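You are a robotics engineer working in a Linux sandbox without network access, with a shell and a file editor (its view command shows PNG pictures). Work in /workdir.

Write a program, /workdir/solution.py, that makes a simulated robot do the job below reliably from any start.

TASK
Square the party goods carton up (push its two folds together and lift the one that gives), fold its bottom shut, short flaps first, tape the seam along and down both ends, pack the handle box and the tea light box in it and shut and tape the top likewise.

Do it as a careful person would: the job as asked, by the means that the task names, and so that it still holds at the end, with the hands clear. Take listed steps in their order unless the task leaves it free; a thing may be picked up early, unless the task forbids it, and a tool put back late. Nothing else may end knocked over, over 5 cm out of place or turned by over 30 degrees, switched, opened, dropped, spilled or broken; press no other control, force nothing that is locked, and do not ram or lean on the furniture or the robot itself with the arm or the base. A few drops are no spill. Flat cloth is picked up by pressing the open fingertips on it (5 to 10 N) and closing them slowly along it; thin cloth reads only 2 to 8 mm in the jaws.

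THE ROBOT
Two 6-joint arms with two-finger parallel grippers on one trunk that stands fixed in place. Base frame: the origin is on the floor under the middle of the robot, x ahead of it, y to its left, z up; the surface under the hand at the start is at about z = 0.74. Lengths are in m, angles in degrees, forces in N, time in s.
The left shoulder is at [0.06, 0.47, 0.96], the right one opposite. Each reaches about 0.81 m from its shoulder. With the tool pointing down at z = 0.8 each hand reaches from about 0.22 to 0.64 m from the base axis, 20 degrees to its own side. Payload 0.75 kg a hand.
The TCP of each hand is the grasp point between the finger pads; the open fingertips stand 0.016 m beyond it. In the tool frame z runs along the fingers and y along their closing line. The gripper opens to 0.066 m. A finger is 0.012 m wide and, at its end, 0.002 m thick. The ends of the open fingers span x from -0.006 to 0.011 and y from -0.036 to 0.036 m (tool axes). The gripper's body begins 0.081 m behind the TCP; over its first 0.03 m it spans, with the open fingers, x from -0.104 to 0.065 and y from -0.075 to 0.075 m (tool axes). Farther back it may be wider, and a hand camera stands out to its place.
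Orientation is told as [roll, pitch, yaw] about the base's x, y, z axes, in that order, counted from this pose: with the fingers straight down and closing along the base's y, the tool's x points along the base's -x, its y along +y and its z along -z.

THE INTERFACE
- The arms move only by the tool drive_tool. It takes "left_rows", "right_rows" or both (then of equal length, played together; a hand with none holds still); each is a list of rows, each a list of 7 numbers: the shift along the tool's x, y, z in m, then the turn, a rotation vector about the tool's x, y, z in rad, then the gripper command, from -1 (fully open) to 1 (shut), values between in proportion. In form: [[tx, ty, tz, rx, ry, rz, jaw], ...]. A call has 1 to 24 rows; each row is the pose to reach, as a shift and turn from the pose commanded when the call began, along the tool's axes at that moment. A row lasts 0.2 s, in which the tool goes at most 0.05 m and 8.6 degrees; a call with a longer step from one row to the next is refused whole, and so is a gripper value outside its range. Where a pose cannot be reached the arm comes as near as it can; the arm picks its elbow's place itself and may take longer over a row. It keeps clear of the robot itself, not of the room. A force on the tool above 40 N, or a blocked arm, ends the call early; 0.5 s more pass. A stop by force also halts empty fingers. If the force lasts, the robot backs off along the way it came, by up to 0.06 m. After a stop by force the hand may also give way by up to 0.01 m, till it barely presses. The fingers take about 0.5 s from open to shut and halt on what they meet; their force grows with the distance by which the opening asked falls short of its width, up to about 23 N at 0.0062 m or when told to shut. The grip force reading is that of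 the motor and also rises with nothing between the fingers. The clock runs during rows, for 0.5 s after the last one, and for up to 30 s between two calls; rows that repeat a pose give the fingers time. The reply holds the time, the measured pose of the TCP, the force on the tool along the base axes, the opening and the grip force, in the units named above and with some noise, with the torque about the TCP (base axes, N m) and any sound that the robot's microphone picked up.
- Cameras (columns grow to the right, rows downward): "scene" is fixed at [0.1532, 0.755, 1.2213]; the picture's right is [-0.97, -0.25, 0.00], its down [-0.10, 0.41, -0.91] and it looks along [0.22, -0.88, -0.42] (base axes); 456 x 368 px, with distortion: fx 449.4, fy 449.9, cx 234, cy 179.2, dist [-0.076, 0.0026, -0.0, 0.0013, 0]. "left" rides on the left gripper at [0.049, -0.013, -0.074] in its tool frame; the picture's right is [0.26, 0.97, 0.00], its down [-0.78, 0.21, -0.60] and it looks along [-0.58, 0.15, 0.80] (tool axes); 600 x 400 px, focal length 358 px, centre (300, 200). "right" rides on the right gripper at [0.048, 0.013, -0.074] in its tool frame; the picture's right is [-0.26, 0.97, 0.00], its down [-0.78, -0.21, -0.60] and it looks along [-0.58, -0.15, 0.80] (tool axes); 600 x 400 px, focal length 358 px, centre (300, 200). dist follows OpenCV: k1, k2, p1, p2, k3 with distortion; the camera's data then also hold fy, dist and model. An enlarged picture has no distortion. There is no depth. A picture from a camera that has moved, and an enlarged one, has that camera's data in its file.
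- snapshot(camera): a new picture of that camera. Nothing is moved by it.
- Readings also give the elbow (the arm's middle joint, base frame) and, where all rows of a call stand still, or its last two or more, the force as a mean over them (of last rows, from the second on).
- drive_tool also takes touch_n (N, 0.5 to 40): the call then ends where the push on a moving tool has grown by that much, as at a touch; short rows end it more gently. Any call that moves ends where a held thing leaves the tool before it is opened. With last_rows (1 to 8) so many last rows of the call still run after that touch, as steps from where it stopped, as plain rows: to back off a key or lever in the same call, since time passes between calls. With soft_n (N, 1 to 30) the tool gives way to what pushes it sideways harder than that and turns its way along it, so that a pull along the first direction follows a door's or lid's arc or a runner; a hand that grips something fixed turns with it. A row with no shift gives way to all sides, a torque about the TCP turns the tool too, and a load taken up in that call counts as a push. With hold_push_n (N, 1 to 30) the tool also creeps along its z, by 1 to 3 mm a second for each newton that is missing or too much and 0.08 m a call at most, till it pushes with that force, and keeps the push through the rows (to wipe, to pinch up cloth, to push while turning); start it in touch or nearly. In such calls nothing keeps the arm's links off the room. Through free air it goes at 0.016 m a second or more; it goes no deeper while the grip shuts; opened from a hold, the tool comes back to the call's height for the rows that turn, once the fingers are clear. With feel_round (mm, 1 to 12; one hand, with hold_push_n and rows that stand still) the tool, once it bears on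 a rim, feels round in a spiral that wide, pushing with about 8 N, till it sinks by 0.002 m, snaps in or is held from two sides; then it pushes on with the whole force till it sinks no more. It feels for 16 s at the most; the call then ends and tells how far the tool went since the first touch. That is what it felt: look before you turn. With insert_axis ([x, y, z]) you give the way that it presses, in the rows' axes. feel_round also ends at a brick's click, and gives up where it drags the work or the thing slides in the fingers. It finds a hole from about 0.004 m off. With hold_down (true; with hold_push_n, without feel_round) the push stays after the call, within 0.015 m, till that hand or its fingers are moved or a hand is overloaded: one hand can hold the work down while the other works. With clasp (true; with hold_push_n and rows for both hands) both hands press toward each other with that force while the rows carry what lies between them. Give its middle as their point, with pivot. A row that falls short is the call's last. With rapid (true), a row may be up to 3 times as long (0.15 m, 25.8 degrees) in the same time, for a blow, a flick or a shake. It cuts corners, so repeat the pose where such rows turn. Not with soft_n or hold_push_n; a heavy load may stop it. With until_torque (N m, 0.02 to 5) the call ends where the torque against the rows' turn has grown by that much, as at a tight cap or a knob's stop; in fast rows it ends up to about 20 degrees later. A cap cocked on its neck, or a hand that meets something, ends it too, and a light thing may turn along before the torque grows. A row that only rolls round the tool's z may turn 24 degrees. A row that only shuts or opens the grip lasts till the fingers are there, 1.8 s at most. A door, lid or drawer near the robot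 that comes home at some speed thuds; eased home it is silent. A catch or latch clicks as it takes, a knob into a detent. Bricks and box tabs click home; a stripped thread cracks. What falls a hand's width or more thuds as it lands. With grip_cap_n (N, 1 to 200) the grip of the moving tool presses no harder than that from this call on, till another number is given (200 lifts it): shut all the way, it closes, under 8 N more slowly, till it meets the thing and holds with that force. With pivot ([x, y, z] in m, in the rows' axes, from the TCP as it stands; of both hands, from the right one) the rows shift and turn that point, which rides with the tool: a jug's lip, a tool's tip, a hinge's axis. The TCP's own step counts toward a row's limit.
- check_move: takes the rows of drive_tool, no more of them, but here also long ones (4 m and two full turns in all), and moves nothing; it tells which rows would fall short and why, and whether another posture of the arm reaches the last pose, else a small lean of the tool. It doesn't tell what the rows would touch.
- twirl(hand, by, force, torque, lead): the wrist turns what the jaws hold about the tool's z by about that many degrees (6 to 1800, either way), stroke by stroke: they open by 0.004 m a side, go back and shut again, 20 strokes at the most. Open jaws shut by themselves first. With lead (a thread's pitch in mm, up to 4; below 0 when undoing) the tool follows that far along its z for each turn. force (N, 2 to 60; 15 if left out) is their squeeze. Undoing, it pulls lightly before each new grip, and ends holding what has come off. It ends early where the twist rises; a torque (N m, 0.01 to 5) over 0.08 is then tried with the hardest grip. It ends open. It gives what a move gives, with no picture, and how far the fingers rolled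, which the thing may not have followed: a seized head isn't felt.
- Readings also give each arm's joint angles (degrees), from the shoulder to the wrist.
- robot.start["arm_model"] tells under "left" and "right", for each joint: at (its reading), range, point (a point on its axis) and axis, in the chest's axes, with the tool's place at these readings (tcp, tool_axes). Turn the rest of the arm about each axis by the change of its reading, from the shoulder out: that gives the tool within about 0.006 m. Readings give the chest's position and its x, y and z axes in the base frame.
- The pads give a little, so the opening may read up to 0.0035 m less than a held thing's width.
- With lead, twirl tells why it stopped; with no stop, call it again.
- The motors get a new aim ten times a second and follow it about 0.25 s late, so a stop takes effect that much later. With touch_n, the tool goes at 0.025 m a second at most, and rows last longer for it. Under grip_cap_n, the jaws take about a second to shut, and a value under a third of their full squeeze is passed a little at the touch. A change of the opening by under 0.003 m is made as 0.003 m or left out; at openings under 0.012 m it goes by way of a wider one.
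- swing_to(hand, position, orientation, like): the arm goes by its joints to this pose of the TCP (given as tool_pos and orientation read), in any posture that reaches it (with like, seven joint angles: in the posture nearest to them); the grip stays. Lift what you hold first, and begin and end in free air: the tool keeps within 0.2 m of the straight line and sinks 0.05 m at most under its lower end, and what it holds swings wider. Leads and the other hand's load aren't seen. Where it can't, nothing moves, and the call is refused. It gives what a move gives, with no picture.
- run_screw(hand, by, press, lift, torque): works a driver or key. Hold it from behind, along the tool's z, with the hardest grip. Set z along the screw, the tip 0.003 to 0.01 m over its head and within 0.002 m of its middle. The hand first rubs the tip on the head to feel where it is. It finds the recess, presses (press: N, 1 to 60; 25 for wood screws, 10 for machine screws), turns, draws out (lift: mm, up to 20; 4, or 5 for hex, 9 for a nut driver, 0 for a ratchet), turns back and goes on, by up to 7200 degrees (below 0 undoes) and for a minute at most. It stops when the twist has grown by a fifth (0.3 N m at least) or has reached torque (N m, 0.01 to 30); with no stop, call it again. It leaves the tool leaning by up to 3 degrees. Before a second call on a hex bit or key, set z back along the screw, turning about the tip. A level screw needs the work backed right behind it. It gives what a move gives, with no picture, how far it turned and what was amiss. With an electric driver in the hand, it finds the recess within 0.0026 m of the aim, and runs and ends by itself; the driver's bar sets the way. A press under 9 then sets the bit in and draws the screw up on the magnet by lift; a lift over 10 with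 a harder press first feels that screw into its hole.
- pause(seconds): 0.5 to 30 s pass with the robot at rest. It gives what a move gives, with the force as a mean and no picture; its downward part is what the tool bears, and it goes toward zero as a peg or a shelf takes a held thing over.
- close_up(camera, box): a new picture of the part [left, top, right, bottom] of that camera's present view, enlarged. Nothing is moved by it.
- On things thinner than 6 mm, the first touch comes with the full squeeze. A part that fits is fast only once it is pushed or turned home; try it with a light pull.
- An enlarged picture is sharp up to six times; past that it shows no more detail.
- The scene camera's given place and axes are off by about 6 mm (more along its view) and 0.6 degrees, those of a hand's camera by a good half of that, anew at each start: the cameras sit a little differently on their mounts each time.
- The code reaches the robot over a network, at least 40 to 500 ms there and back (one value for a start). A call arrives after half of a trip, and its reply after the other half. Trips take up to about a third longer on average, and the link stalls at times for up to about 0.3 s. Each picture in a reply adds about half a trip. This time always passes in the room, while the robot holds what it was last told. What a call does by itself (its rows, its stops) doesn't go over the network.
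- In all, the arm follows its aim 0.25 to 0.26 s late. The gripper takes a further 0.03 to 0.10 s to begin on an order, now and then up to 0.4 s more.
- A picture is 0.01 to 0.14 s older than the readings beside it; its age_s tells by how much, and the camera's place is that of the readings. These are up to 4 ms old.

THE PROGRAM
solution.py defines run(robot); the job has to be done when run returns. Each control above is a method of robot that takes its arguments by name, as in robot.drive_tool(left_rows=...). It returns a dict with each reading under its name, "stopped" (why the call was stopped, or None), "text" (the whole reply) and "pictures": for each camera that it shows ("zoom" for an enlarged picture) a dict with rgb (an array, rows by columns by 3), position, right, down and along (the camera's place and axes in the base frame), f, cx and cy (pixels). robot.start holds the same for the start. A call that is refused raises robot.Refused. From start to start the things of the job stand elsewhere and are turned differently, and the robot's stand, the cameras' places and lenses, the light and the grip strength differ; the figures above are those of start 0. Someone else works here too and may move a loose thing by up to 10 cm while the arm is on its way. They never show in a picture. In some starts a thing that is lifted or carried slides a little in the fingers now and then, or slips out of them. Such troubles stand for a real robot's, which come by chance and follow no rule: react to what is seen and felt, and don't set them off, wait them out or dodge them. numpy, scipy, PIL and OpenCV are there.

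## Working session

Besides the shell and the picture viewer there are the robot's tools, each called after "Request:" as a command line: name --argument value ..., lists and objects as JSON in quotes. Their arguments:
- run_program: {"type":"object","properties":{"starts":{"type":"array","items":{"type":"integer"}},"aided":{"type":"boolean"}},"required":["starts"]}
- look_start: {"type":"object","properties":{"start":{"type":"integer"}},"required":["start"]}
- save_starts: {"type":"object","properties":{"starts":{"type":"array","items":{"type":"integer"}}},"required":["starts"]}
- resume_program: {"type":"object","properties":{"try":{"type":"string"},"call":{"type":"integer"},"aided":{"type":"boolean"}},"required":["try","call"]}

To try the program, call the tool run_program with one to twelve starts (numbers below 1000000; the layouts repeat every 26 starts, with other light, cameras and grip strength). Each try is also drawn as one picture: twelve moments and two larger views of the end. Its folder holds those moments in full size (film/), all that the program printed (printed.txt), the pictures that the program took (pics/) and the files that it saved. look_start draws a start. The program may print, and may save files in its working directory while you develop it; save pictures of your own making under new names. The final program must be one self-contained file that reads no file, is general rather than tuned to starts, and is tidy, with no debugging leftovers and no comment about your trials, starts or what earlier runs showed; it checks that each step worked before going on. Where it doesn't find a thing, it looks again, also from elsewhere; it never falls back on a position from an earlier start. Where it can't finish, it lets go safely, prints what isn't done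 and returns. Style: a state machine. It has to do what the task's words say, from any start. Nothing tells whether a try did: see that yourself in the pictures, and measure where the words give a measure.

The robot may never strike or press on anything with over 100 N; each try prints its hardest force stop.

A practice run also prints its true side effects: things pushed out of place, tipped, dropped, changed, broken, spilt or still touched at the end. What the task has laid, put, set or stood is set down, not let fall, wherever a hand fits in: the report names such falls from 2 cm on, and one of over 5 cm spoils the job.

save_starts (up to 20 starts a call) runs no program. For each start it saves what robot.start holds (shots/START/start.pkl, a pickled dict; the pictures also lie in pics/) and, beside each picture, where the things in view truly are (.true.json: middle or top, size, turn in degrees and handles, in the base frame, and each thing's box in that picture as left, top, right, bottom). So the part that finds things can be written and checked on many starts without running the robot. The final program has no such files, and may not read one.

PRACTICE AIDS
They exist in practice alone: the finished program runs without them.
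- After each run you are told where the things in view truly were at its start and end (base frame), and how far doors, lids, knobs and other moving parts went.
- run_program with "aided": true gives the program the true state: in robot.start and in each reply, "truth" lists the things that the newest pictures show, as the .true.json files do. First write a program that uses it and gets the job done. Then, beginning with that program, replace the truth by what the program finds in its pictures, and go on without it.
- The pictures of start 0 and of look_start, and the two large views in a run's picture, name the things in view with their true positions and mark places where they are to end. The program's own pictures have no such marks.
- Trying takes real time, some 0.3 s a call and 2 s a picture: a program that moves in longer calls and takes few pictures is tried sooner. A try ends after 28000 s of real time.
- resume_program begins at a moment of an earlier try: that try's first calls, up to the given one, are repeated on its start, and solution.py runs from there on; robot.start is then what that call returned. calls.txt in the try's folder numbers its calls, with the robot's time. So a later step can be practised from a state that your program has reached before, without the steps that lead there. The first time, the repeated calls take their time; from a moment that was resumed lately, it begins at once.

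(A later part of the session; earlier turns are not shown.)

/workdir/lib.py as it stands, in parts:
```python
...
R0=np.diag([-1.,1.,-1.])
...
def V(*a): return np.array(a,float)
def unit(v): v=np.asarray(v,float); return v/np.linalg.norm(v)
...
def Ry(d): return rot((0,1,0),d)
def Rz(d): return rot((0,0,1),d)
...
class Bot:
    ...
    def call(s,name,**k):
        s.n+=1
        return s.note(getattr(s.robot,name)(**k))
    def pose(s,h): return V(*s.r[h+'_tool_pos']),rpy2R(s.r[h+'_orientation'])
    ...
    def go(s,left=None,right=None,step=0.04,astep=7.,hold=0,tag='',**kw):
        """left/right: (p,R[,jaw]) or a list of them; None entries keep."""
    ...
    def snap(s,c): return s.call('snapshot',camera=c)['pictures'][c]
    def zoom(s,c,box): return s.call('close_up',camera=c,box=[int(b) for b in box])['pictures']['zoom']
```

```bash
cd /workdir; head -3 runs/004_start17/printed.txt; ls runs/004_start17/pics | grep png; cat > mont.py <<'E'
import sys
from PIL import Image, ImageDraw
# mont.py out cols scale files...
out,cols,sc=sys.argv[1],int(sys.argv[2]),float(sys.argv[3]); fs=sys.argv[4:]
ims=[Image.open(f).convert('RGB') for f in fs]
ims=[i.resize((int(i.width*sc),int(i.height*sc)),Image.LANCZOS) for i in ims]
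w=max(i.width for i in ims);h=max(i.height for i in ims)
W=Image.new('RGB',(w*cols,h*((len(ims)+cols-1)//cols)))
for k,(i,f) in enumerate(zip(ims,fs)):
    ImageDraw.Draw(i).text((3,3),f.split('/')[-1][:-4],fill=(255,255,0)); W.paste(i,((k%cols)*w,(k//cols)*h))
W.save('/workdir/view/'+out+'.png')
E
python3 mont.py a 3 1 $(ls runs/004_start17/pics/*right.png | tail -6)
```

```text
/workdir/runs/004_start17
[0]  t=0.0 l p=[0.3244 0.1403 1.0377] dp=[0. 0. 0.] dr=[0. 0. 0.] F=[ 0.5 -0.1  0.8] T=[0.02, 0.04, 0.02] w=0.0661 gf=0.2 q=[51 13 77  0 91 51] 
[0]  t=0.0 r p=[ 0.325  -0.1365  0.9938] dp=[0. 0. 0.] dr=[0. 0. 0.] F=[ 0.4 -0.1  0.1] T=[-0.01, 0.0, 0.0] w=0.0661 gf=0.0 q=[52 14 84  0 83 51] 
000_left.png
000_right.png
000_scene.png
003_scene.png
004_right.png
006_right.png
009_right.png
011_right.png
014_right.png
018_right.png
021_right.png
```

View /workdir/view/a.png

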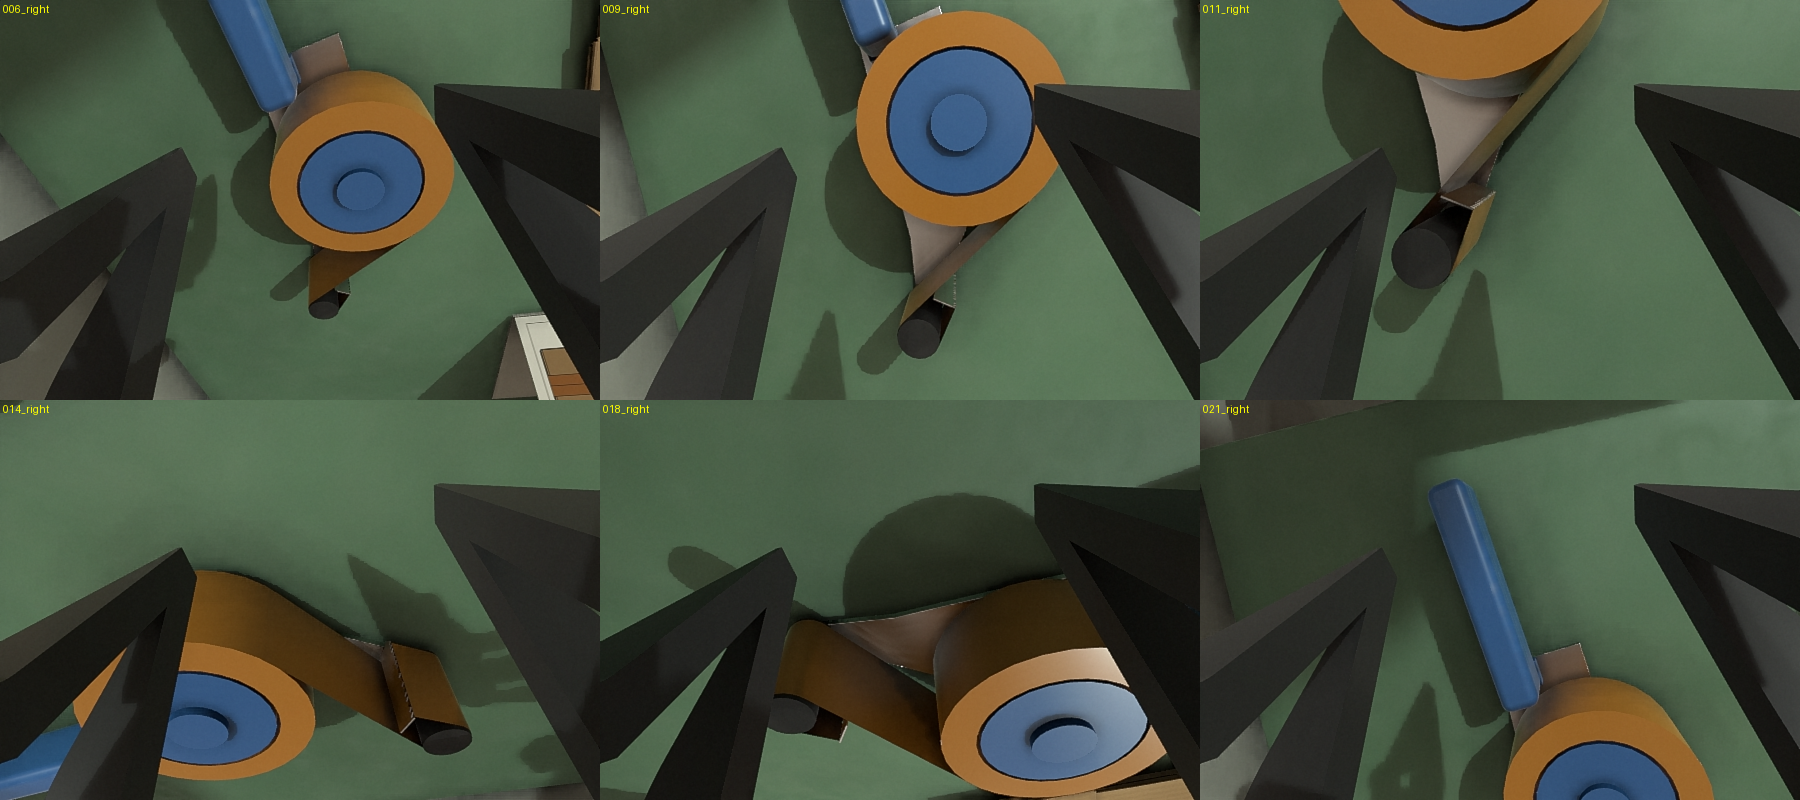

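View /workdir/runs/004_start17/film.png

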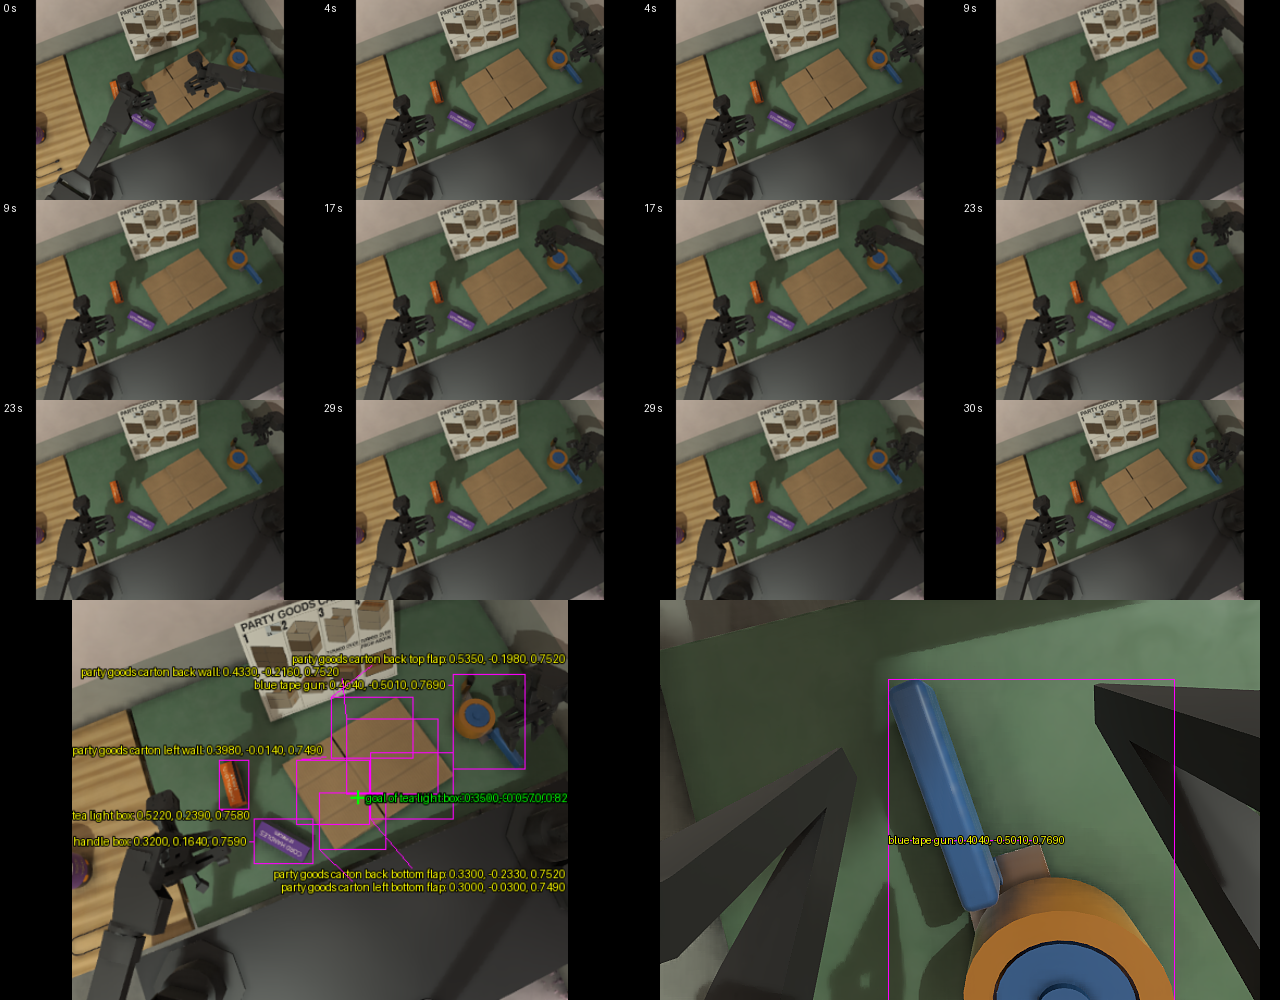

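```bash
cd /workdir; cat >> lib.py <<'E'
def ray(c,u,v):
    x=(u-c['cx'])/c['f']; y=(v-c['cy'])/c.get('fy',c['f'])
    if c.get('dist') is not None:
        k1,k2,p1,p2,k3=c['dist']; x0,y0=x,y
        for _ in range(8):
            r2=x*x+y*y; d=1+k1*r2+k2*r2*r2+k3*r2**3
            x,y=(x0-2*p1*x*y-p2*(r2+2*x*x))/d,(y0-p1*(r2+2*y*y)-2*p2*x*y)/d
    return np.multiply.outer(x,V(*c['right']))+np.multiply.outer(y,V(*c['down']))+V(*c['along'])
def onz(c,u,v,z):
    d=ray(c,u,v); o=V(*c['position']); return o+d*((z-o[2])/d[...,2])[...,None]
def proj(c,P):
    P=np.asarray(P,float)-V(*c['position']); z=P@V(*c['along']); x=P@V(*c['right'])/z; y=P@V(*c['down'])/z
    if c.get('dist') is not None:
        k1,k2,p1,p2,k3=c['dist']; r2=x*x+y*y; d=1+k1*r2+k2*r2*r2+k3*r2**3
        x,y=x*d+2*p1*x*y+p2*(r2+2*x*x),y*d+p1*(r2+2*y*y)+2*p2*x*y
    return np.stack([c['cx']+c['f']*x,c['cy']+c.get('fy',c['f'])*y],-1)
E
cat > solution.py <<'E'
import sys; sys.path.insert(0,'/workdir')
from lib import *
import os,time
def run(robot):
    b=Bot(robot)
    b.go(left=(V(0.3,0.3,1.05),R0),right=(V(0.35,-0.1,1.0),R0))
    s=b.snap('scene'); print(b.truth['blue tape gun'])
    g=b.truth['blue tape gun']; c=V(*g['centre']); Rg=Rz(g['yaw'])
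    for x in (-0.1,0,0.12):
        u=proj(s,c+Rg@V(x,0,0.02)); b.zoom('scene',[u[0]-37,u[1]-30,u[0]+37,u[1]+30])
E
```

```text
(no output)
```

Request:
run_program --starts '[20]' --aided true

```text
start 20: the program ran to its end; ended at 5 s after 5 calls; force stops 0; side effects: none; picture: runs/005_start20/film.png
truly, at the start (base frame, m): party goods carton middle [0.337, -0.141, 0.742], turned -79.0 degrees; handle box middle [0.323, 0.063, 0.759], turned 166.0 degrees; party goods carton inside top [0.284, -0.151, 0.828], turned -79.0 degrees; tea light box middle [0.448, 0.262, 0.758], turned 94.0 degrees; party goods carton back wall middle [0.369, -0.308, 0.752], turned to 178.0 degrees (shut 90.0, open 0.0); party goods carton back top flap middle [0.471, -0.288, 0.752], turned to 0.0 degrees (shut 90.0, open 0.0); party goods carton front top flap middle [0.439, -0.121, 0.742], turned to 0.0 degrees (shut 90.0, open 0.0); party goods carton left wall middle [0.331, -0.106, 0.749], turned to 2.0 degrees (shut 90.0, open 0.0); party goods carton back bottom flap middle [0.267, -0.327, 0.752], turned to 0.0 degrees (shut 90.0, open 0.0); party goods carton left top flap middle [0.429, -0.088, 0.749], turned to 0.0 degrees (shut 90.0, open 0.0); party goods carton front bottom flap middle [0.235, -0.16, 0.742], turned to 0.0 degrees (shut 90.0, open 0.0); party goods carton left bottom flap middle [0.233, -0.125, 0.749], turned to 0.0 degrees (shut 90.0, open 0.0); blue tape gun middle [0.365, -0.52, 0.769], turned 5.0 degrees; carton leaflet middle [0.693, -0.096, 0.873], turned -92.0 degrees
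truly, at the end (base frame, m): party goods carton middle [0.337, -0.141, 0.742], turned -79.0 degrees; handle box middle [0.323, 0.063, 0.759], turned 166.0 degrees; party goods carton inside top [0.284, -0.151, 0.828], turned -79.0 degrees; tea light box middle [0.448, 0.262, 0.758], turned 94.0 degrees; party goods carton left wall middle [0.331, -0.106, 0.749], turned to 2.0 degrees (shut 90.0, open 0.0); party goods carton left top flap middle [0.429, -0.088, 0.749], turned to 0.0 degrees (shut 90.0, open 0.0); party goods carton front top flap middle [0.439, -0.121, 0.742], turned to 0.0 degrees (shut 90.0, open 0.0); party goods carton left bottom flap middle [0.233, -0.125, 0.749], turned to 0.0 degrees (shut 90.0, open 0.0); party goods carton front bottom flap middle [0.235, -0.16, 0.742], turned to 0.0 degrees (shut 90.0, open 0.0); party goods carton back wall middle [0.369, -0.308, 0.752], turned to 178.0 degrees (shut 90.0, open 0.0); party goods carton back top flap middle [0.471, -0.288, 0.752], turned to 0.0 degrees (shut 90.0, open 0.0); party goods carton back bottom flap middle [0.267, -0.327, 0.752], turned to 0.0 degrees (shut 90.0, open 0.0); carton leaflet middle [0.693, -0.096, 0.873], turned -92.0 degrees
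truly, parts that move: party goods carton back wall turns from 90 (shut) to 0 (open) degrees: 178 at the start, 178 to 178 on the way, 178 at the end; party goods carton back top flap turns from 90 (shut) to 0 (open) degrees: 0 at the start, 0 to 0 on the way, 0 at the end; party goods carton front top flap turns from 90 (shut) to 0 (open) degrees: 0 at the start, 0 to 0 on the way, 0 at the end; party goods carton left wall turns from 90 (shut) to 0 (open) degrees: 2 at the start, 2 to 2 on the way, 2 at the end; party goods carton back bottom flap turns from 90 (shut) to 0 (open) degrees: 0 at the start, 0 to 0 on the way, 0 at the end; party goods carton left top flap turns from 90 (shut) to 0 (open) degrees: 0 at the start, 0 to 0 on the way, 0 at the end; party goods carton front bottom flap turns from 90 (shut) to 0 (open) degrees: 0 at the start, 0 to 0 on the way, 0 at the end; party goods carton left bottom flap turns from 90 (shut) to 0 (open) degrees: 0 at the start, 0 to 0 on the way, 0 at the end
[1]  t=2.1 l p=[0.3011 0.2985 1.0492] dp=[ 1.1 -1.5 -0.8] dr=[-0.2  0.1  0.1] F=[ 6.2 -4.   2. ] T=[-0.03, -0.16, 0.03] w=0.0659 gf=0.1 q=[ 35 -12 105   0  87  35] 
[1]  t=2.1 r p=[ 0.3486 -0.1006  1.0003] dp=[-1.4 -0.6  0.3] dr=[-0.4 -0.1  0.2] F=[-3.1 -2.3  0.6] T=[-0.14, 0.13, 0.0] w=0.0659 gf=0.2 q=[52 22 70  0 88 52] 
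{'name': 'blue tape gun', 'centre': [0.365, -0.52, 0.769], 'size': [0.307, 0.125, 0.058], 'yaw': 5.0, 'tilt': 0, 'foot_top_z': [0.74, 0.798], 'handles': [[0.274, -0.545, 0.769]]}
```

```bash
cd /workdir; cat > dev.py <<'E'
import json,cv2,glob,pickle
from PIL import Image
from lib import *
def load(f):
    c=json.load(open(f[:-4]+'.json')); c['rgb']=np.array(Image.open(f).convert('RGB')); return c
def rect(c,o,R,xr,yr,res):
    xs=np.arange(xr[0],xr[1],res); ys=np.arange(yr[1],yr[0],-res)
    X,Y=np.meshgrid(xs,ys); P=o+X[...,None]*R[:,0]+Y[...,None]*R[:,1]
    uv=proj(c,P).astype(np.float32)
    return cv2.remap(c['rgb'],uv[...,0]-0.5,uv[...,1]-0.5,cv2.INTER_CUBIC)
def grid(im,xr,yr,res,st=0.02):
    im=im.copy()
    for x in np.arange(math.ceil(xr[0]/st)*st,xr[1],st):
        u=int(round((x-xr[0])/res)); im[::3,min(u,im.shape[1]-1)]=255; cv2.putText(im,'%d'%round(x*1e3),(u+2,12),0,0.4,(255,255,0))
    for y in np.arange(math.ceil(yr[0]/st)*st,yr[1],st):
        v=int(round((yr[1]-y)/res)); im[min(v,im.shape[0]-1),::3]=255; cv2.putText(im,'%d'%round(y*1e3),(2,v-2),0,0.4,(255,255,0))
    return im
def save(n,im): Image.fromarray(im).save('/workdir/view/'+n+'.png')
E
python3 - <<'E'
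from dev import *
xr=(-0.18,0.18);yr=(-0.08,0.08);res=0.00025
acc=None
for f in sorted(glob.glob('runs/005_start20/pics/*zoom.png')):
    c=load(f); im=rect(c,V(0.365,-0.52,0.794),Rz(5),xr,yr,res)
    acc=im if acc is None else np.where((im.sum(2)>60)[...,None],im,acc)
print(c['position'])
acc=np.clip(acc*1.6,0,255).astype(np.uint8)
save('a',grid(acc,xr,yr,res))
E
```

```text
[-0.06, 0.0985, 2.0897]
```

View /workdir/view/a.png

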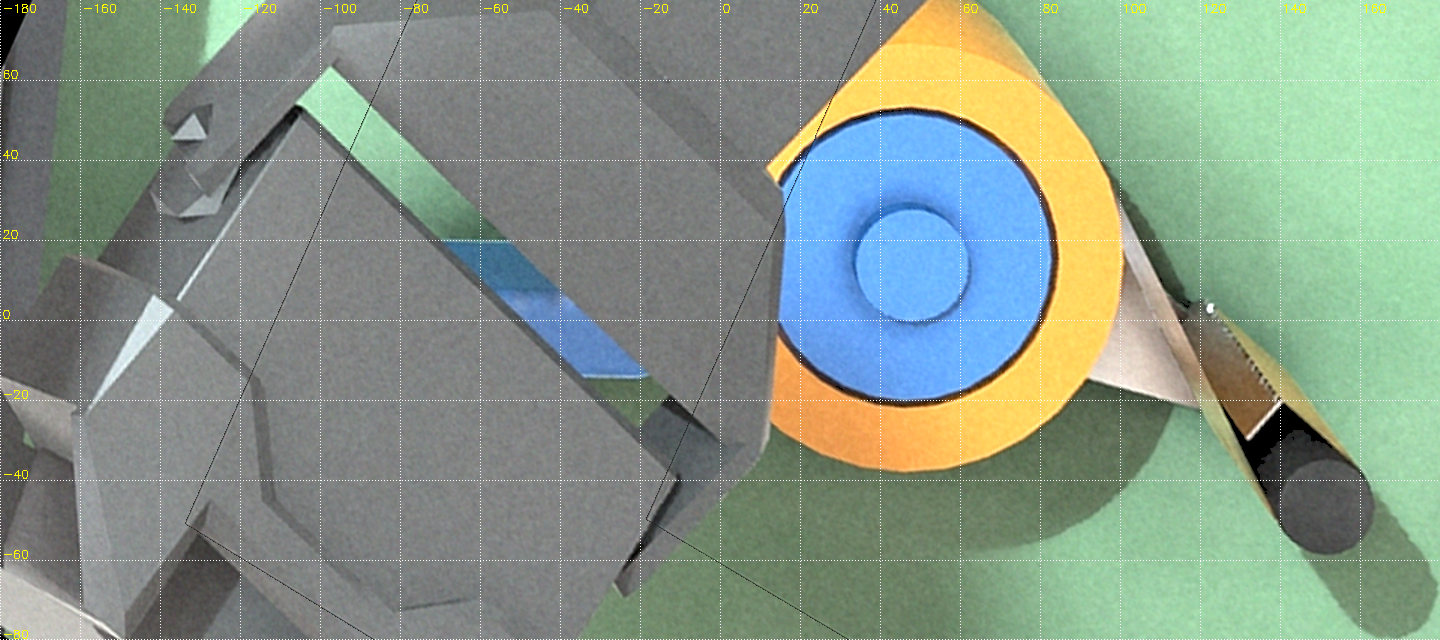

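```bash
cd /workdir; python3 - <<'E'
from dev import *
c=load('runs/003_start13/pics/002_zoom.png'); print(c['position'])
f=lambda u,v,z: onz(c,np.array((u-912)/2),np.array(v/2),z)
a=f(1492,450,0.783);b=f(1565,697,0.783); roll=f(1428,338,0.794)
yaw=np.degrees(np.arctan2(*(a-b)[1::-1])); print(yaw,roll)
xr=(-0.22,0.14);yr=(-0.09,0.07);res=0.00025
im=rect(c,roll,Rz(yaw),xr,yr,res)
save('a',grid(np.clip(im*1.5,0,255).astype(np.uint8),xr,yr,res))
E
```

```text
[0.2864, 0.0237, 1.7917]
8.679915616012368 [ 0.4865 -0.4794  0.794 ]
```

View /workdir/view/a.png

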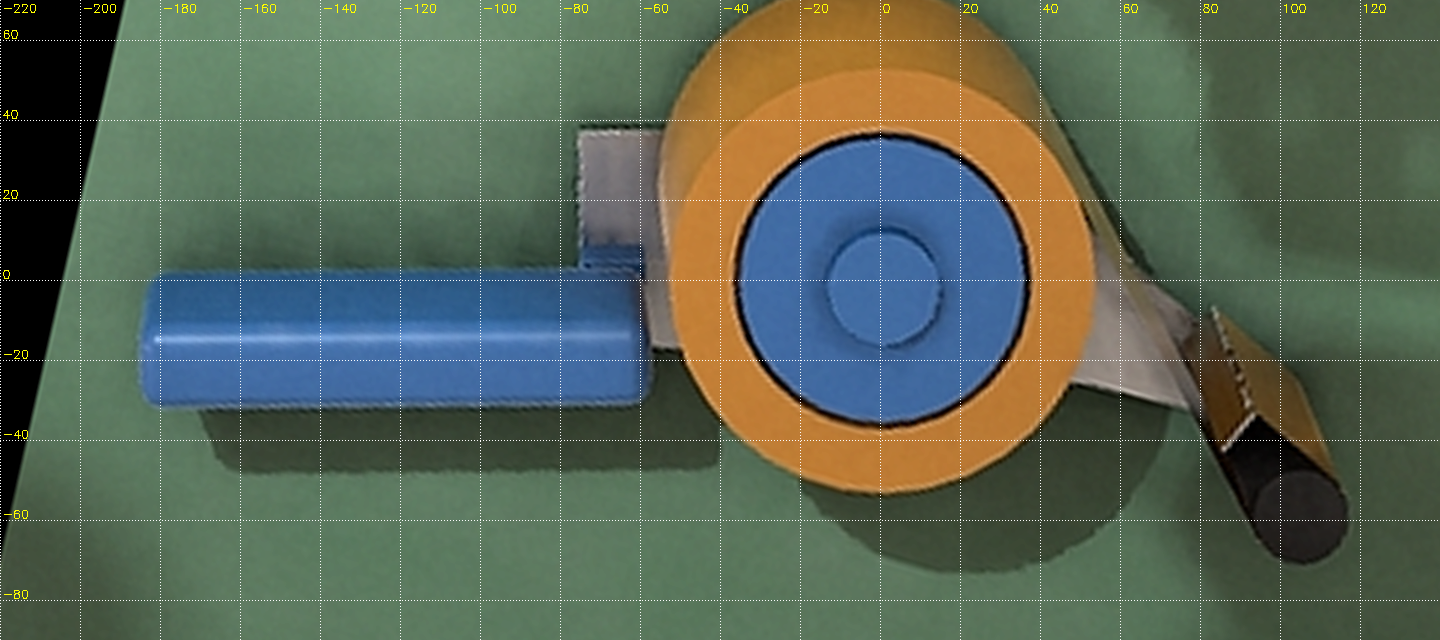

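```bash
cd /workdir; cat > solution.py <<'E'
import sys; sys.path.insert(0,'/workdir')
from lib import *
import os,time
def run(robot):
    b=Bot(robot)
    b.go(left=(V(0.3,0.3,1.05),R0),right=(V(0.35,-0.45,1.0),R0))
    b.snap('scene')
    g=b.truth['blue tape gun']; Rg=Rz(g['yaw']); hp=V(*g['handles'][0])
    p=hp+Rg@V(0.042,0,0); R=Rg@R0
    def tr():
        b.snap('scene'); g=b.truth['blue tape gun']; P,Rt=b.pose('right')
        print('   gun',g['centre'],g['yaw'],g['tilt'],g['handles'],'in tool',Rt.T@(V(*g['centre'])-P),Rt.T@(V(*g['handles'][0])-P))
    b.go(right=(p+V(0,0,0.06),R),hold=1)
    b.snap('right')
    b.go(right=(p+V(0,0,-0.005),R),hold=1,step=0.015)
    b.snap('right')
    b.go(right=(None,None,1.),hold=3)
    tr(); b.snap('right')
    b.go(right=(p+V(0,0,0.05),R),hold=2,step=0.01)
    tr(); b.snap('right')
    b.go(right=(p+V(0,0,0.25),R),hold=2,step=0.02)
    tr()
    b.call('pause',seconds=5); tr()
    b.go(right=(V(0.45,-0.4,1.1),Rz(45)@Ry(-45)@Rz(180)@Rz(-180)@R0),hold=2,step=0.02,astep=4)
    tr(); b.snap('right')
E
```

```text
(no output)
```

Request:
run_program --starts '[17]' --aided true

```text
start 17: the program ran to its end; ended at 28 s after 19 calls; force stops 0; side effects: tape gun is still touched; picture: runs/006_start17/film.png
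truly, at the start (base frame, m): party goods carton middle [0.404, -0.048, 0.742], turned -80.0 degrees; handle box middle [0.32, 0.164, 0.759], turned 39.0 degrees; party goods carton inside top [0.35, -0.057, 0.828], turned -80.0 degrees; tea light box middle [0.522, 0.239, 0.758], turned -4.0 degrees; party goods carton back bottom flap middle [0.33, -0.233, 0.752], turned to 0.0 degrees (shut 90.0, open 0.0); party goods carton front bottom flap middle [0.302, -0.065, 0.742], turned to 0.0 degrees (shut 90.0, open 0.0); party goods carton left bottom flap middle [0.3, -0.03, 0.749], turned to 0.0 degrees (shut 90.0, open 0.0); party goods carton back wall middle [0.433, -0.216, 0.752], turned to 178.0 degrees (shut 90.0, open 0.0); party goods carton left wall middle [0.398, -0.014, 0.749], turned to 2.0 degrees (shut 90.0, open 0.0); party goods carton back top flap middle [0.535, -0.198, 0.752], turned to 0.0 degrees (shut 90.0, open 0.0); party goods carton front top flap middle [0.507, -0.031, 0.742], turned to 0.0 degrees (shut 90.0, open 0.0); party goods carton left top flap middle [0.497, 0.003, 0.749], turned to 0.0 degrees (shut 90.0, open 0.0); blue tape gun middle [0.404, -0.501, 0.769], turned 10.0 degrees
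truly, at the end (base frame, m): party goods carton middle [0.404, -0.048, 0.742], turned -80.0 degrees; handle box middle [0.32, 0.164, 0.759], turned 39.0 degrees; party goods carton inside top [0.35, -0.057, 0.828], turned -80.0 degrees; tea light box middle [0.522, 0.239, 0.758], turned -4.0 degrees; blue tape gun middle [0.466, -0.351, 1.094], turned 47.0 degrees; party goods carton back wall middle [0.433, -0.216, 0.752], turned to 178.0 degrees (shut 90.0, open 0.0); party goods carton back bottom flap middle [0.33, -0.233, 0.752], turned to 0.0 degrees (shut 90.0, open 0.0); party goods carton back top flap middle [0.535, -0.198, 0.752], turned to 0.0 degrees (shut 90.0, open 0.0); party goods carton left wall middle [0.398, -0.014, 0.749], turned to 2.0 degrees (shut 90.0, open 0.0); party goods carton left bottom flap middle [0.3, -0.03, 0.749], turned to 0.0 degrees (shut 90.0, open 0.0)
truly, parts that move: party goods carton back bottom flap turns from 90 (shut) to 0 (open) degrees: 0 at the start, 0 to 0 on the way, 0 at the end; party goods carton front bottom flap turns from 90 (shut) to 0 (open) degrees: 0 at the start, 0 to 0 on the way, 0 at the end; party goods carton left bottom flap turns from 90 (shut) to 0 (open) degrees: 0 at the start, 0 to 0 on the way, 0 at the end; party goods carton back wall turns from 90 (shut) to 0 (open) degrees: 178 at the start, 178 to 178 on the way, 178 at the end; party goods carton left wall turns from 90 (shut) to 0 (open) degrees: 2 at the start, 2 to 2 on the way, 2 at the end; party goods carton back top flap turns from 90 (shut) to 0 (open) degrees: 0 at the start, 0 to 0 on the way, 0 at the end; party goods carton front top flap turns from 90 (shut) to 0 (open) degrees: 0 at the start, 0 to 0 on the way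, 0 at the end; party goods carton left top flap turns from 90 (shut) to 0 (open) degrees: 0 at the start, 0 to 0 on the way, 0 at the end
[1]  t=2.2 l p=[0.3017 0.2981 1.0497] dp=[ 1.7 -1.9 -0.3] dr=[-0.3  0.1  0.1] F=[ 5.5 -3.   1.9] T=[0.07, -0.06, 0.04] w=0.0661 gf=0.1 q=[ 35 -12 105   0  87  35] 
[1]  t=2.2 r p=[ 0.353  -0.4494  0.998 ] dp=[ 3.   0.6 -2. ] dr=[ 0.6  0.4 -0.3] F=[6.8 0.5 1. ] T=[-0.05, -0.09, 0.01] w=0.0661 gf=0.0 q=[  4 -11 114   1  77   4] 
[3]  t=4.6 r p=[ 0.3589 -0.5211  0.8312] dp=[2.5 5.6 2.2] dr=[ 0.9 -0.3 -0.1] F=[ 1.1 -0.5  3.7] T=[0.02, 0.22, 0.0] w=0.0661 gf=0.1 q=[-10   7 130   1  43 -21] 
[5]  t=6.9 r p=[ 0.3599 -0.5214  0.7656] dp=[3.5 5.3 1.6] dr=[ 0.8 -0.3 -0.1] F=[ 1.3 -1.1  4. ] T=[-0.02, 0.26, 0.06] w=0.0661 gf=0.2 q=[-10  19 131   2  30 -22] 
[7]  t=9.2 r p=[ 0.3596 -0.5218  0.7651] dp=[3.2 4.9 1.1] dr=[ 0.9 -0.5 -0.3] F=[3.2 0.1 6. ] T=[0.21, 0.4, -0.06] w=0.0227 gf=27.1 q=[-10  19 131   2  30 -22] 
   gun [0.404, -0.497, 0.769] 8.0 0 [[0.314, -0.528, 0.769]] in tool [-0.048   0.017  -0.0032] [ 0.0459  0.0016 -0.0044]
[10]  t=12.3 r p=[ 0.3502 -0.522   0.8091] dp=[-6.2  4.7 -9.9] dr=[1.3 1.4 0.1] F=[  0.6   0.8 -10.1] T=[-0.18, -0.08, 0.03] w=0.0217 gf=27.4 q=[-11  11 131   2  40 -22] 
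   gun [0.393, -0.494, 0.801] 14.0 13 [[0.309, -0.533, 0.823]] in tool [-0.0472  0.0199  0.0076] [ 0.0428 -0.0033 -0.0131]
[13]  t=16.2 r p=[ 0.3546 -0.5256  1.0075] dp=[ -1.8   1.1 -11.5] dr=[ 1.4  1.8 -0. ] F=[ 0.8  0.1 -9.4] T=[-0.08, 0.0, -0.04] w=0.0217 gf=27.1 q=[-11  -9 110   1  81 -22] 
   gun [0.393, -0.503, 0.976] 11.0 40 [[0.326, -0.533, 1.037]] in tool [-0.0426  0.0147  0.0308] [ 0.0302 -0.0015 -0.0288]
   gun [0.393, -0.504, 0.978] 11.0 40 [[0.327, -0.534, 1.038]] in tool [-0.0419  0.0143  0.0307] [ 0.0296 -0.0023 -0.0282]
[17]  t=26.8 r p=[ 0.4445 -0.4033  1.0924] dp=[-5.5 -3.3 -7.6] dr=[-0.1  1.   0.1] F=[-6.2 -0.1 -6. ] T=[-0.39, 0.42, 0.17] w=0.0217 gf=27.0 q=[ -7 -13 109  39  60 -64] 
   gun [0.466, -0.351, 1.094] 47.0 5 [[0.415, -0.431, 1.089]] in tool [-0.0384  0.0217  0.0354] [ 0.0314  0.0013 -0.0257]
```

```bash
cd /workdir; python3 mont.py a 3 1 $(ls runs/006_start17/pics/*right.png | tail -5) $(ls runs/006_start17/pics/*scene.png | tail -2 | head -1)
```

```text
(no output)
```

View /workdir/view/a.png

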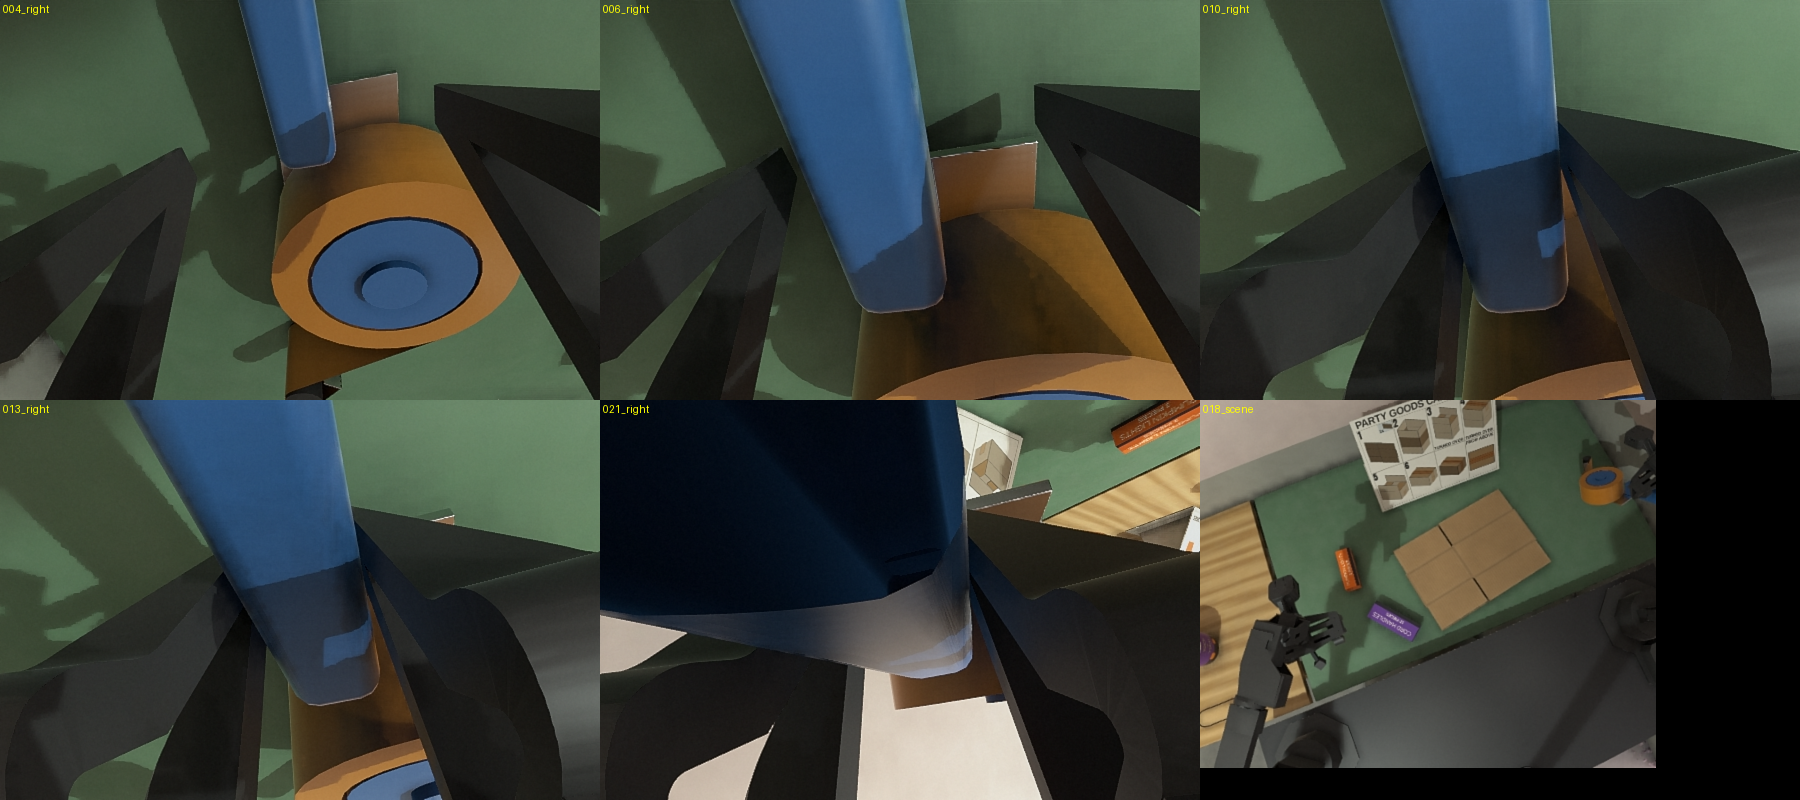

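```bash
cd /workdir; cat > solution.py <<'E'
import sys; sys.path.insert(0,'/workdir')
from lib import *
import os,time
def run(robot):
    b=Bot(robot)
    s=robot.start['pictures']['scene']; print(s['position'])
    def zz(P,r):
        u=proj(s,P); k=r*s['f']/np.linalg.norm(P-V(*s['position'])); b.zoom('scene',np.clip([u[0]-k*1.24,u[1]-k,u[0]+k*1.24,u[1]+k],0,[456,368,456,368]))
    o=V(*s['position']); P=V(0.38,0.15,0.95); d=P-o; yaw=np.degrees(np.arctan2(d[1],d[0])); el=np.degrees(np.arcsin(-unit(d)[2]))
    R=Rz(yaw)@Ry(el)@R0
    b.go(left=(P,R,1.)); zz(P+V(0,0,0.05),0.09)
    b.go(left=(P,R@Rz(-90),1.)); zz(P+V(0,0,0.05),0.09)
    b.go(left=(V(0.3,0.45,1.05),R0),right=(V(0.35,-0.45,1.0),R0))
    b.snap('scene')
    g=b.truth['blue tape gun']; Rg=Rz(g['yaw']); hp=V(*g['handles'][0])
    p=hp+Rg@V(0.0,0,0); R=Rg@R0
    def tr():
        b.snap('right'); g=b.truth['blue tape gun']; P,Rt=b.pose('right')
        print('   gun',g['centre'],g['yaw'],g['tilt'],g['handles'],'in tool',Rt.T@(V(*g['centre'])-P),Rt.T@(V(*g['handles'][0])-P))
    b.go(right=(p+V(0,0,0.06),R),hold=1)
    b.go(right=(p+V(0,0,0.0),R),hold=1,step=0.015)
    b.go(right=(None,None,1.),hold=3)
    for a in (20,45,70,90):
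        b.go(right=(p+Rg@V(0.24*(1-np.cos(np.radians(a))),0,0.245*np.sin(np.radians(a))),R),step=0.015); tr()
    b.go(right=(b.cmd['right'][0]+V(0,0,0.08),R),hold=2,step=0.02)
    tr(); zz(b.cmd['right'][0]-V(0,0,0.08),0.2)
    b.go(right=(V(0.35,-0.15,1.1),R0),hold=2,step=0.02,astep=4)
    tr(); zz(b.cmd['right'][0]-V(0,0,0.08),0.2)
E
```

```text
(no output)
```

Request:
run_program --starts '[10]' --aided true

```text
start 10: the program ran to its end; ended at 24 s after 23 calls; force stops 1, the hardest at 40 N; side effects: tape gun is still touched; picture: runs/007_start10/film.png
truly, at the start (base frame, m): party goods carton middle [0.489, -0.229, 0.742], turned -90.0 degrees; handle box middle [0.34, 0.103, 0.759], turned 109.0 degrees; party goods carton inside top [0.434, -0.229, 0.828], turned -90.0 degrees; tea light box middle [0.475, 0.004, 0.758], turned 88.0 degrees; party goods carton back bottom flap middle [0.385, -0.399, 0.752], turned to 0.0 degrees (shut 90.0, open 0.0); party goods carton right bottom flap middle [0.389, -0.434, 0.745], turned to -0.0 degrees (shut 90.0, open 0.0); party goods carton back wall middle [0.489, -0.399, 0.752], turned to 178.0 degrees (shut 90.0, open 0.0); party goods carton front bottom flap middle [0.385, -0.229, 0.742], turned to 0.0 degrees (shut 90.0, open 0.0); party goods carton left bottom flap middle [0.389, -0.194, 0.749], turned to 0.0 degrees (shut 90.0, open 0.0); party goods carton left wall middle [0.489, -0.194, 0.749], turned to 2.0 degrees (shut 90.0, open 0.0); party goods carton back top flap middle [0.592, -0.399, 0.752], turned to 0.0 degrees (shut 90.0, open 0.0); party goods carton front top flap middle [0.593, -0.229, 0.742], turned to 0.0 degrees (shut 90.0, open 0.0);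 party goods carton left top flap middle [0.589, -0.194, 0.749], turned to 0.0 degrees (shut 90.0, open 0.0); blue tape gun middle [0.454, -0.651, 0.769], turned 10.0 degrees
truly, at the end (base frame, m): party goods carton middle [0.489, -0.229, 0.742], turned -90.0 degrees; handle box middle [0.34, 0.103, 0.759], turned 109.0 degrees; party goods carton inside top [0.434, -0.229, 0.828], turned -90.0 degrees; tea light box middle [0.475, 0.004, 0.758], turned 88.0 degrees; blue tape gun middle [0.631, -0.607, 0.876], turned 9.0 degrees; party goods carton right top flap middle [0.589, -0.434, 0.745], turned to -0.0 degrees (shut 90.0, open 0.0); party goods carton back top flap middle [0.592, -0.399, 0.752], turned to 0.0 degrees (shut 90.0, open 0.0); party goods carton back wall middle [0.489, -0.399, 0.752], turned to 178.0 degrees (shut 90.0, open 0.0); party goods carton right bottom flap middle [0.389, -0.434, 0.745], turned to -0.0 degrees (shut 90.0, open 0.0); party goods carton back bottom flap middle [0.385, -0.399, 0.752], turned to 0.0 degrees (shut 90.0, open 0.0); carton leaflet middle [0.814, -0.285, 0.873], turned -90.0 degrees
truly, parts that move: party goods carton back bottom flap turns from 90 (shut) to 0 (open) degrees: 0 at the start, 0 to 0 on the way, 0 at the end; party goods carton right bottom flap turns from 90 (shut) to 0 (open) degrees: -0 at the start, -0 to -0 on the way, -0 at the end; party goods carton back wall turns from 90 (shut) to 0 (open) degrees: 178 at the start, 178 to 178 on the way, 178 at the end; party goods carton front bottom flap turns from 90 (shut) to 0 (open) degrees: 0 at the start, 0 to 0 on the way, 0 at the end; party goods carton left bottom flap turns from 90 (shut) to 0 (open) degrees: 0 at the start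, 0 to 0 on the way, 0 at the end; party goods carton left wall turns from 90 (shut) to 0 (open) degrees: 2 at the start, 2 to 2 on the way, 2 at the end; party goods carton back top flap turns from 90 (shut) to 0 (open) degrees: 0 at the start, 0 to 0 on the way, 0 at the end; party goods carton front top flap turns from 90 (shut) to 0 (open) degrees: 0 at the start, 0 to 0 on the way, 0 at the end
.2 1.  0.9] T=[-0.04, -0.25, 0.0] w=0.066 gf=0.1 q=[  4 -11 114   0  77   4] 
[7]  t=10.3 r p=[ 0.363  -0.6796  0.8279] dp=[-2.   4.4 -1.1] dr=[ 1.   0.4 -0.3] F=[-4.7  3.5  1.7] T=[0.08, 0.19, 0.0] w=0.066 gf=0.0 q=[-35  18 114   1  49 -45] 
[8]  t=11.9 r p=[ 0.3682 -0.6827  0.7706] dp=[3.2 1.3 1.6] dr=[ 0.6 -0.3 -0.4] F=[ 1.4 -1.5  2.7] T=[0.08, 0.21, 0.02] w=0.066 gf=0.2 q=[-35  26 115   1  39 -45] 
[9]  t=13.5 r p=[ 0.3675 -0.6822  0.77  ] dp=[2.5 1.8 1. ] dr=[ 0.6 -0.3  0.6] F=[ 1.8 -1.8  5.3] T=[0.21, 0.09, 0.09] w=0.022 gf=32.6 q=[-35  26 115   1  39 -46] 
[10]  t=15.3 r p=[ 0.3743 -0.6758  0.8385] dp=[ -5.    5.7 -14.3] dr=[ 1.6  1.7 -0. ] F=[ 0.5 -0.1 -9.3] T=[-0.23, 0.15, -0.04] w=0.0218 gf=33.3 q=[-34  18 111   1  54 -44] 
   gun [0.462, -0.648, 0.811] 7.0 17 [[0.375, -0.676, 0.837]] in tool [-0.0918  0.0113  0.0257] [-0.0007 -0.0004  0.0015]
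[12]  t=17.6 r p=[ 0.4306 -0.6694  0.9295] dp=[ -3.6   2.4 -12.7] dr=[ 1.3  1.6 -0. ] F=[-1.5  1.4 -7.6] T=[-0.19, 0.07, 0.01] w=0.0218 gf=33.1 q=[-28  17  92   0  73 -39] 
   gun [0.501, -0.642, 0.862] 8.0 43 [[0.435, -0.669, 0.925]] in tool [-0.0756  0.0129  0.0662] [-0.0045 -0.0005  0.0044]
[14]  t=19.8 r p=[ 0.5183 -0.6556  0.9923] dp=[-2.2  1.  -6.9] dr=[0.7 0.9 0.1] F=[-10.8   4.9  -7.2] T=[-0.16, 0.13, -0.01] w=0.0216 gf=33.4 q=[-22  29  61   0  91 -32] 
   gun [0.575, -0.63, 0.909] 8.0 55 [[0.524, -0.655, 0.985]] in tool [-0.0615  0.014   0.0827] [-0.0058 -0.0005  0.0072]
[16]  t=21.5 r p=[ 0.5813 -0.6463  1.0032] dp=[-20.1  -4.  -10.8] dr=[0.6 1.  0.1] F=[-5.3  1.8 -3.7] T=[-0.2, 0.08, 0.0] w=0.0216 gf=32.7 q=[-19  54  14   0 113 -29] 
   gun [0.636, -0.621, 0.919] 8.0 56 [[0.587, -0.646, 0.996]] in tool [-0.0596  0.0142  0.0835] [-0.0058 -0.0008  0.0071]
[18]  t=22.6 r p=[ 0.5811 -0.6464  1.0052] dp=[-20.3  -4.1 -88.8] dr=[ 0.6  0.9 -0. ] F=[-3.8  1.6 -4. ] T=[-0.19, 0.02, 0.01] w=0.0216 gf=32.7 q=[-19  54  13   0 114 -29] 
   gun [0.636, -0.621, 0.921] 8.0 56 [[0.586, -0.646, 0.998]] in tool [-0.0596  0.0143  0.0836] [-0.005  -0.0006  0.0071]
[21]  STOP t=24.1 r p=[ 0.5734 -0.6273  0.9571] dp=[ 187.5 -407.  -142. ] dr=[2.6 6.1 7.4] F=[-14.3   4.8  -6.3] T=[-0.1, 0.18, -0.02] w=0.0218 gf=33.0 q=[-17  48  35   0 104 -26] stopped in row 3 (right hand): the force on the tool passed its limit at 40 N (the readings are from after the stop); the commanded pose is now the measured one
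   gun [0.631, -0.606, 0.876] 9.0 53 [[0.577, -0.632, 0.95]] in tool [-0.0681  0.008   0.0751] [-0.0035 -0.0056  0.0065]
```

```bash
cd /workdir; python3 mont.py a 2 1.6 $(ls runs/007_start10/pics/*zoom.png | head -3)
```

```text
(no output)
```

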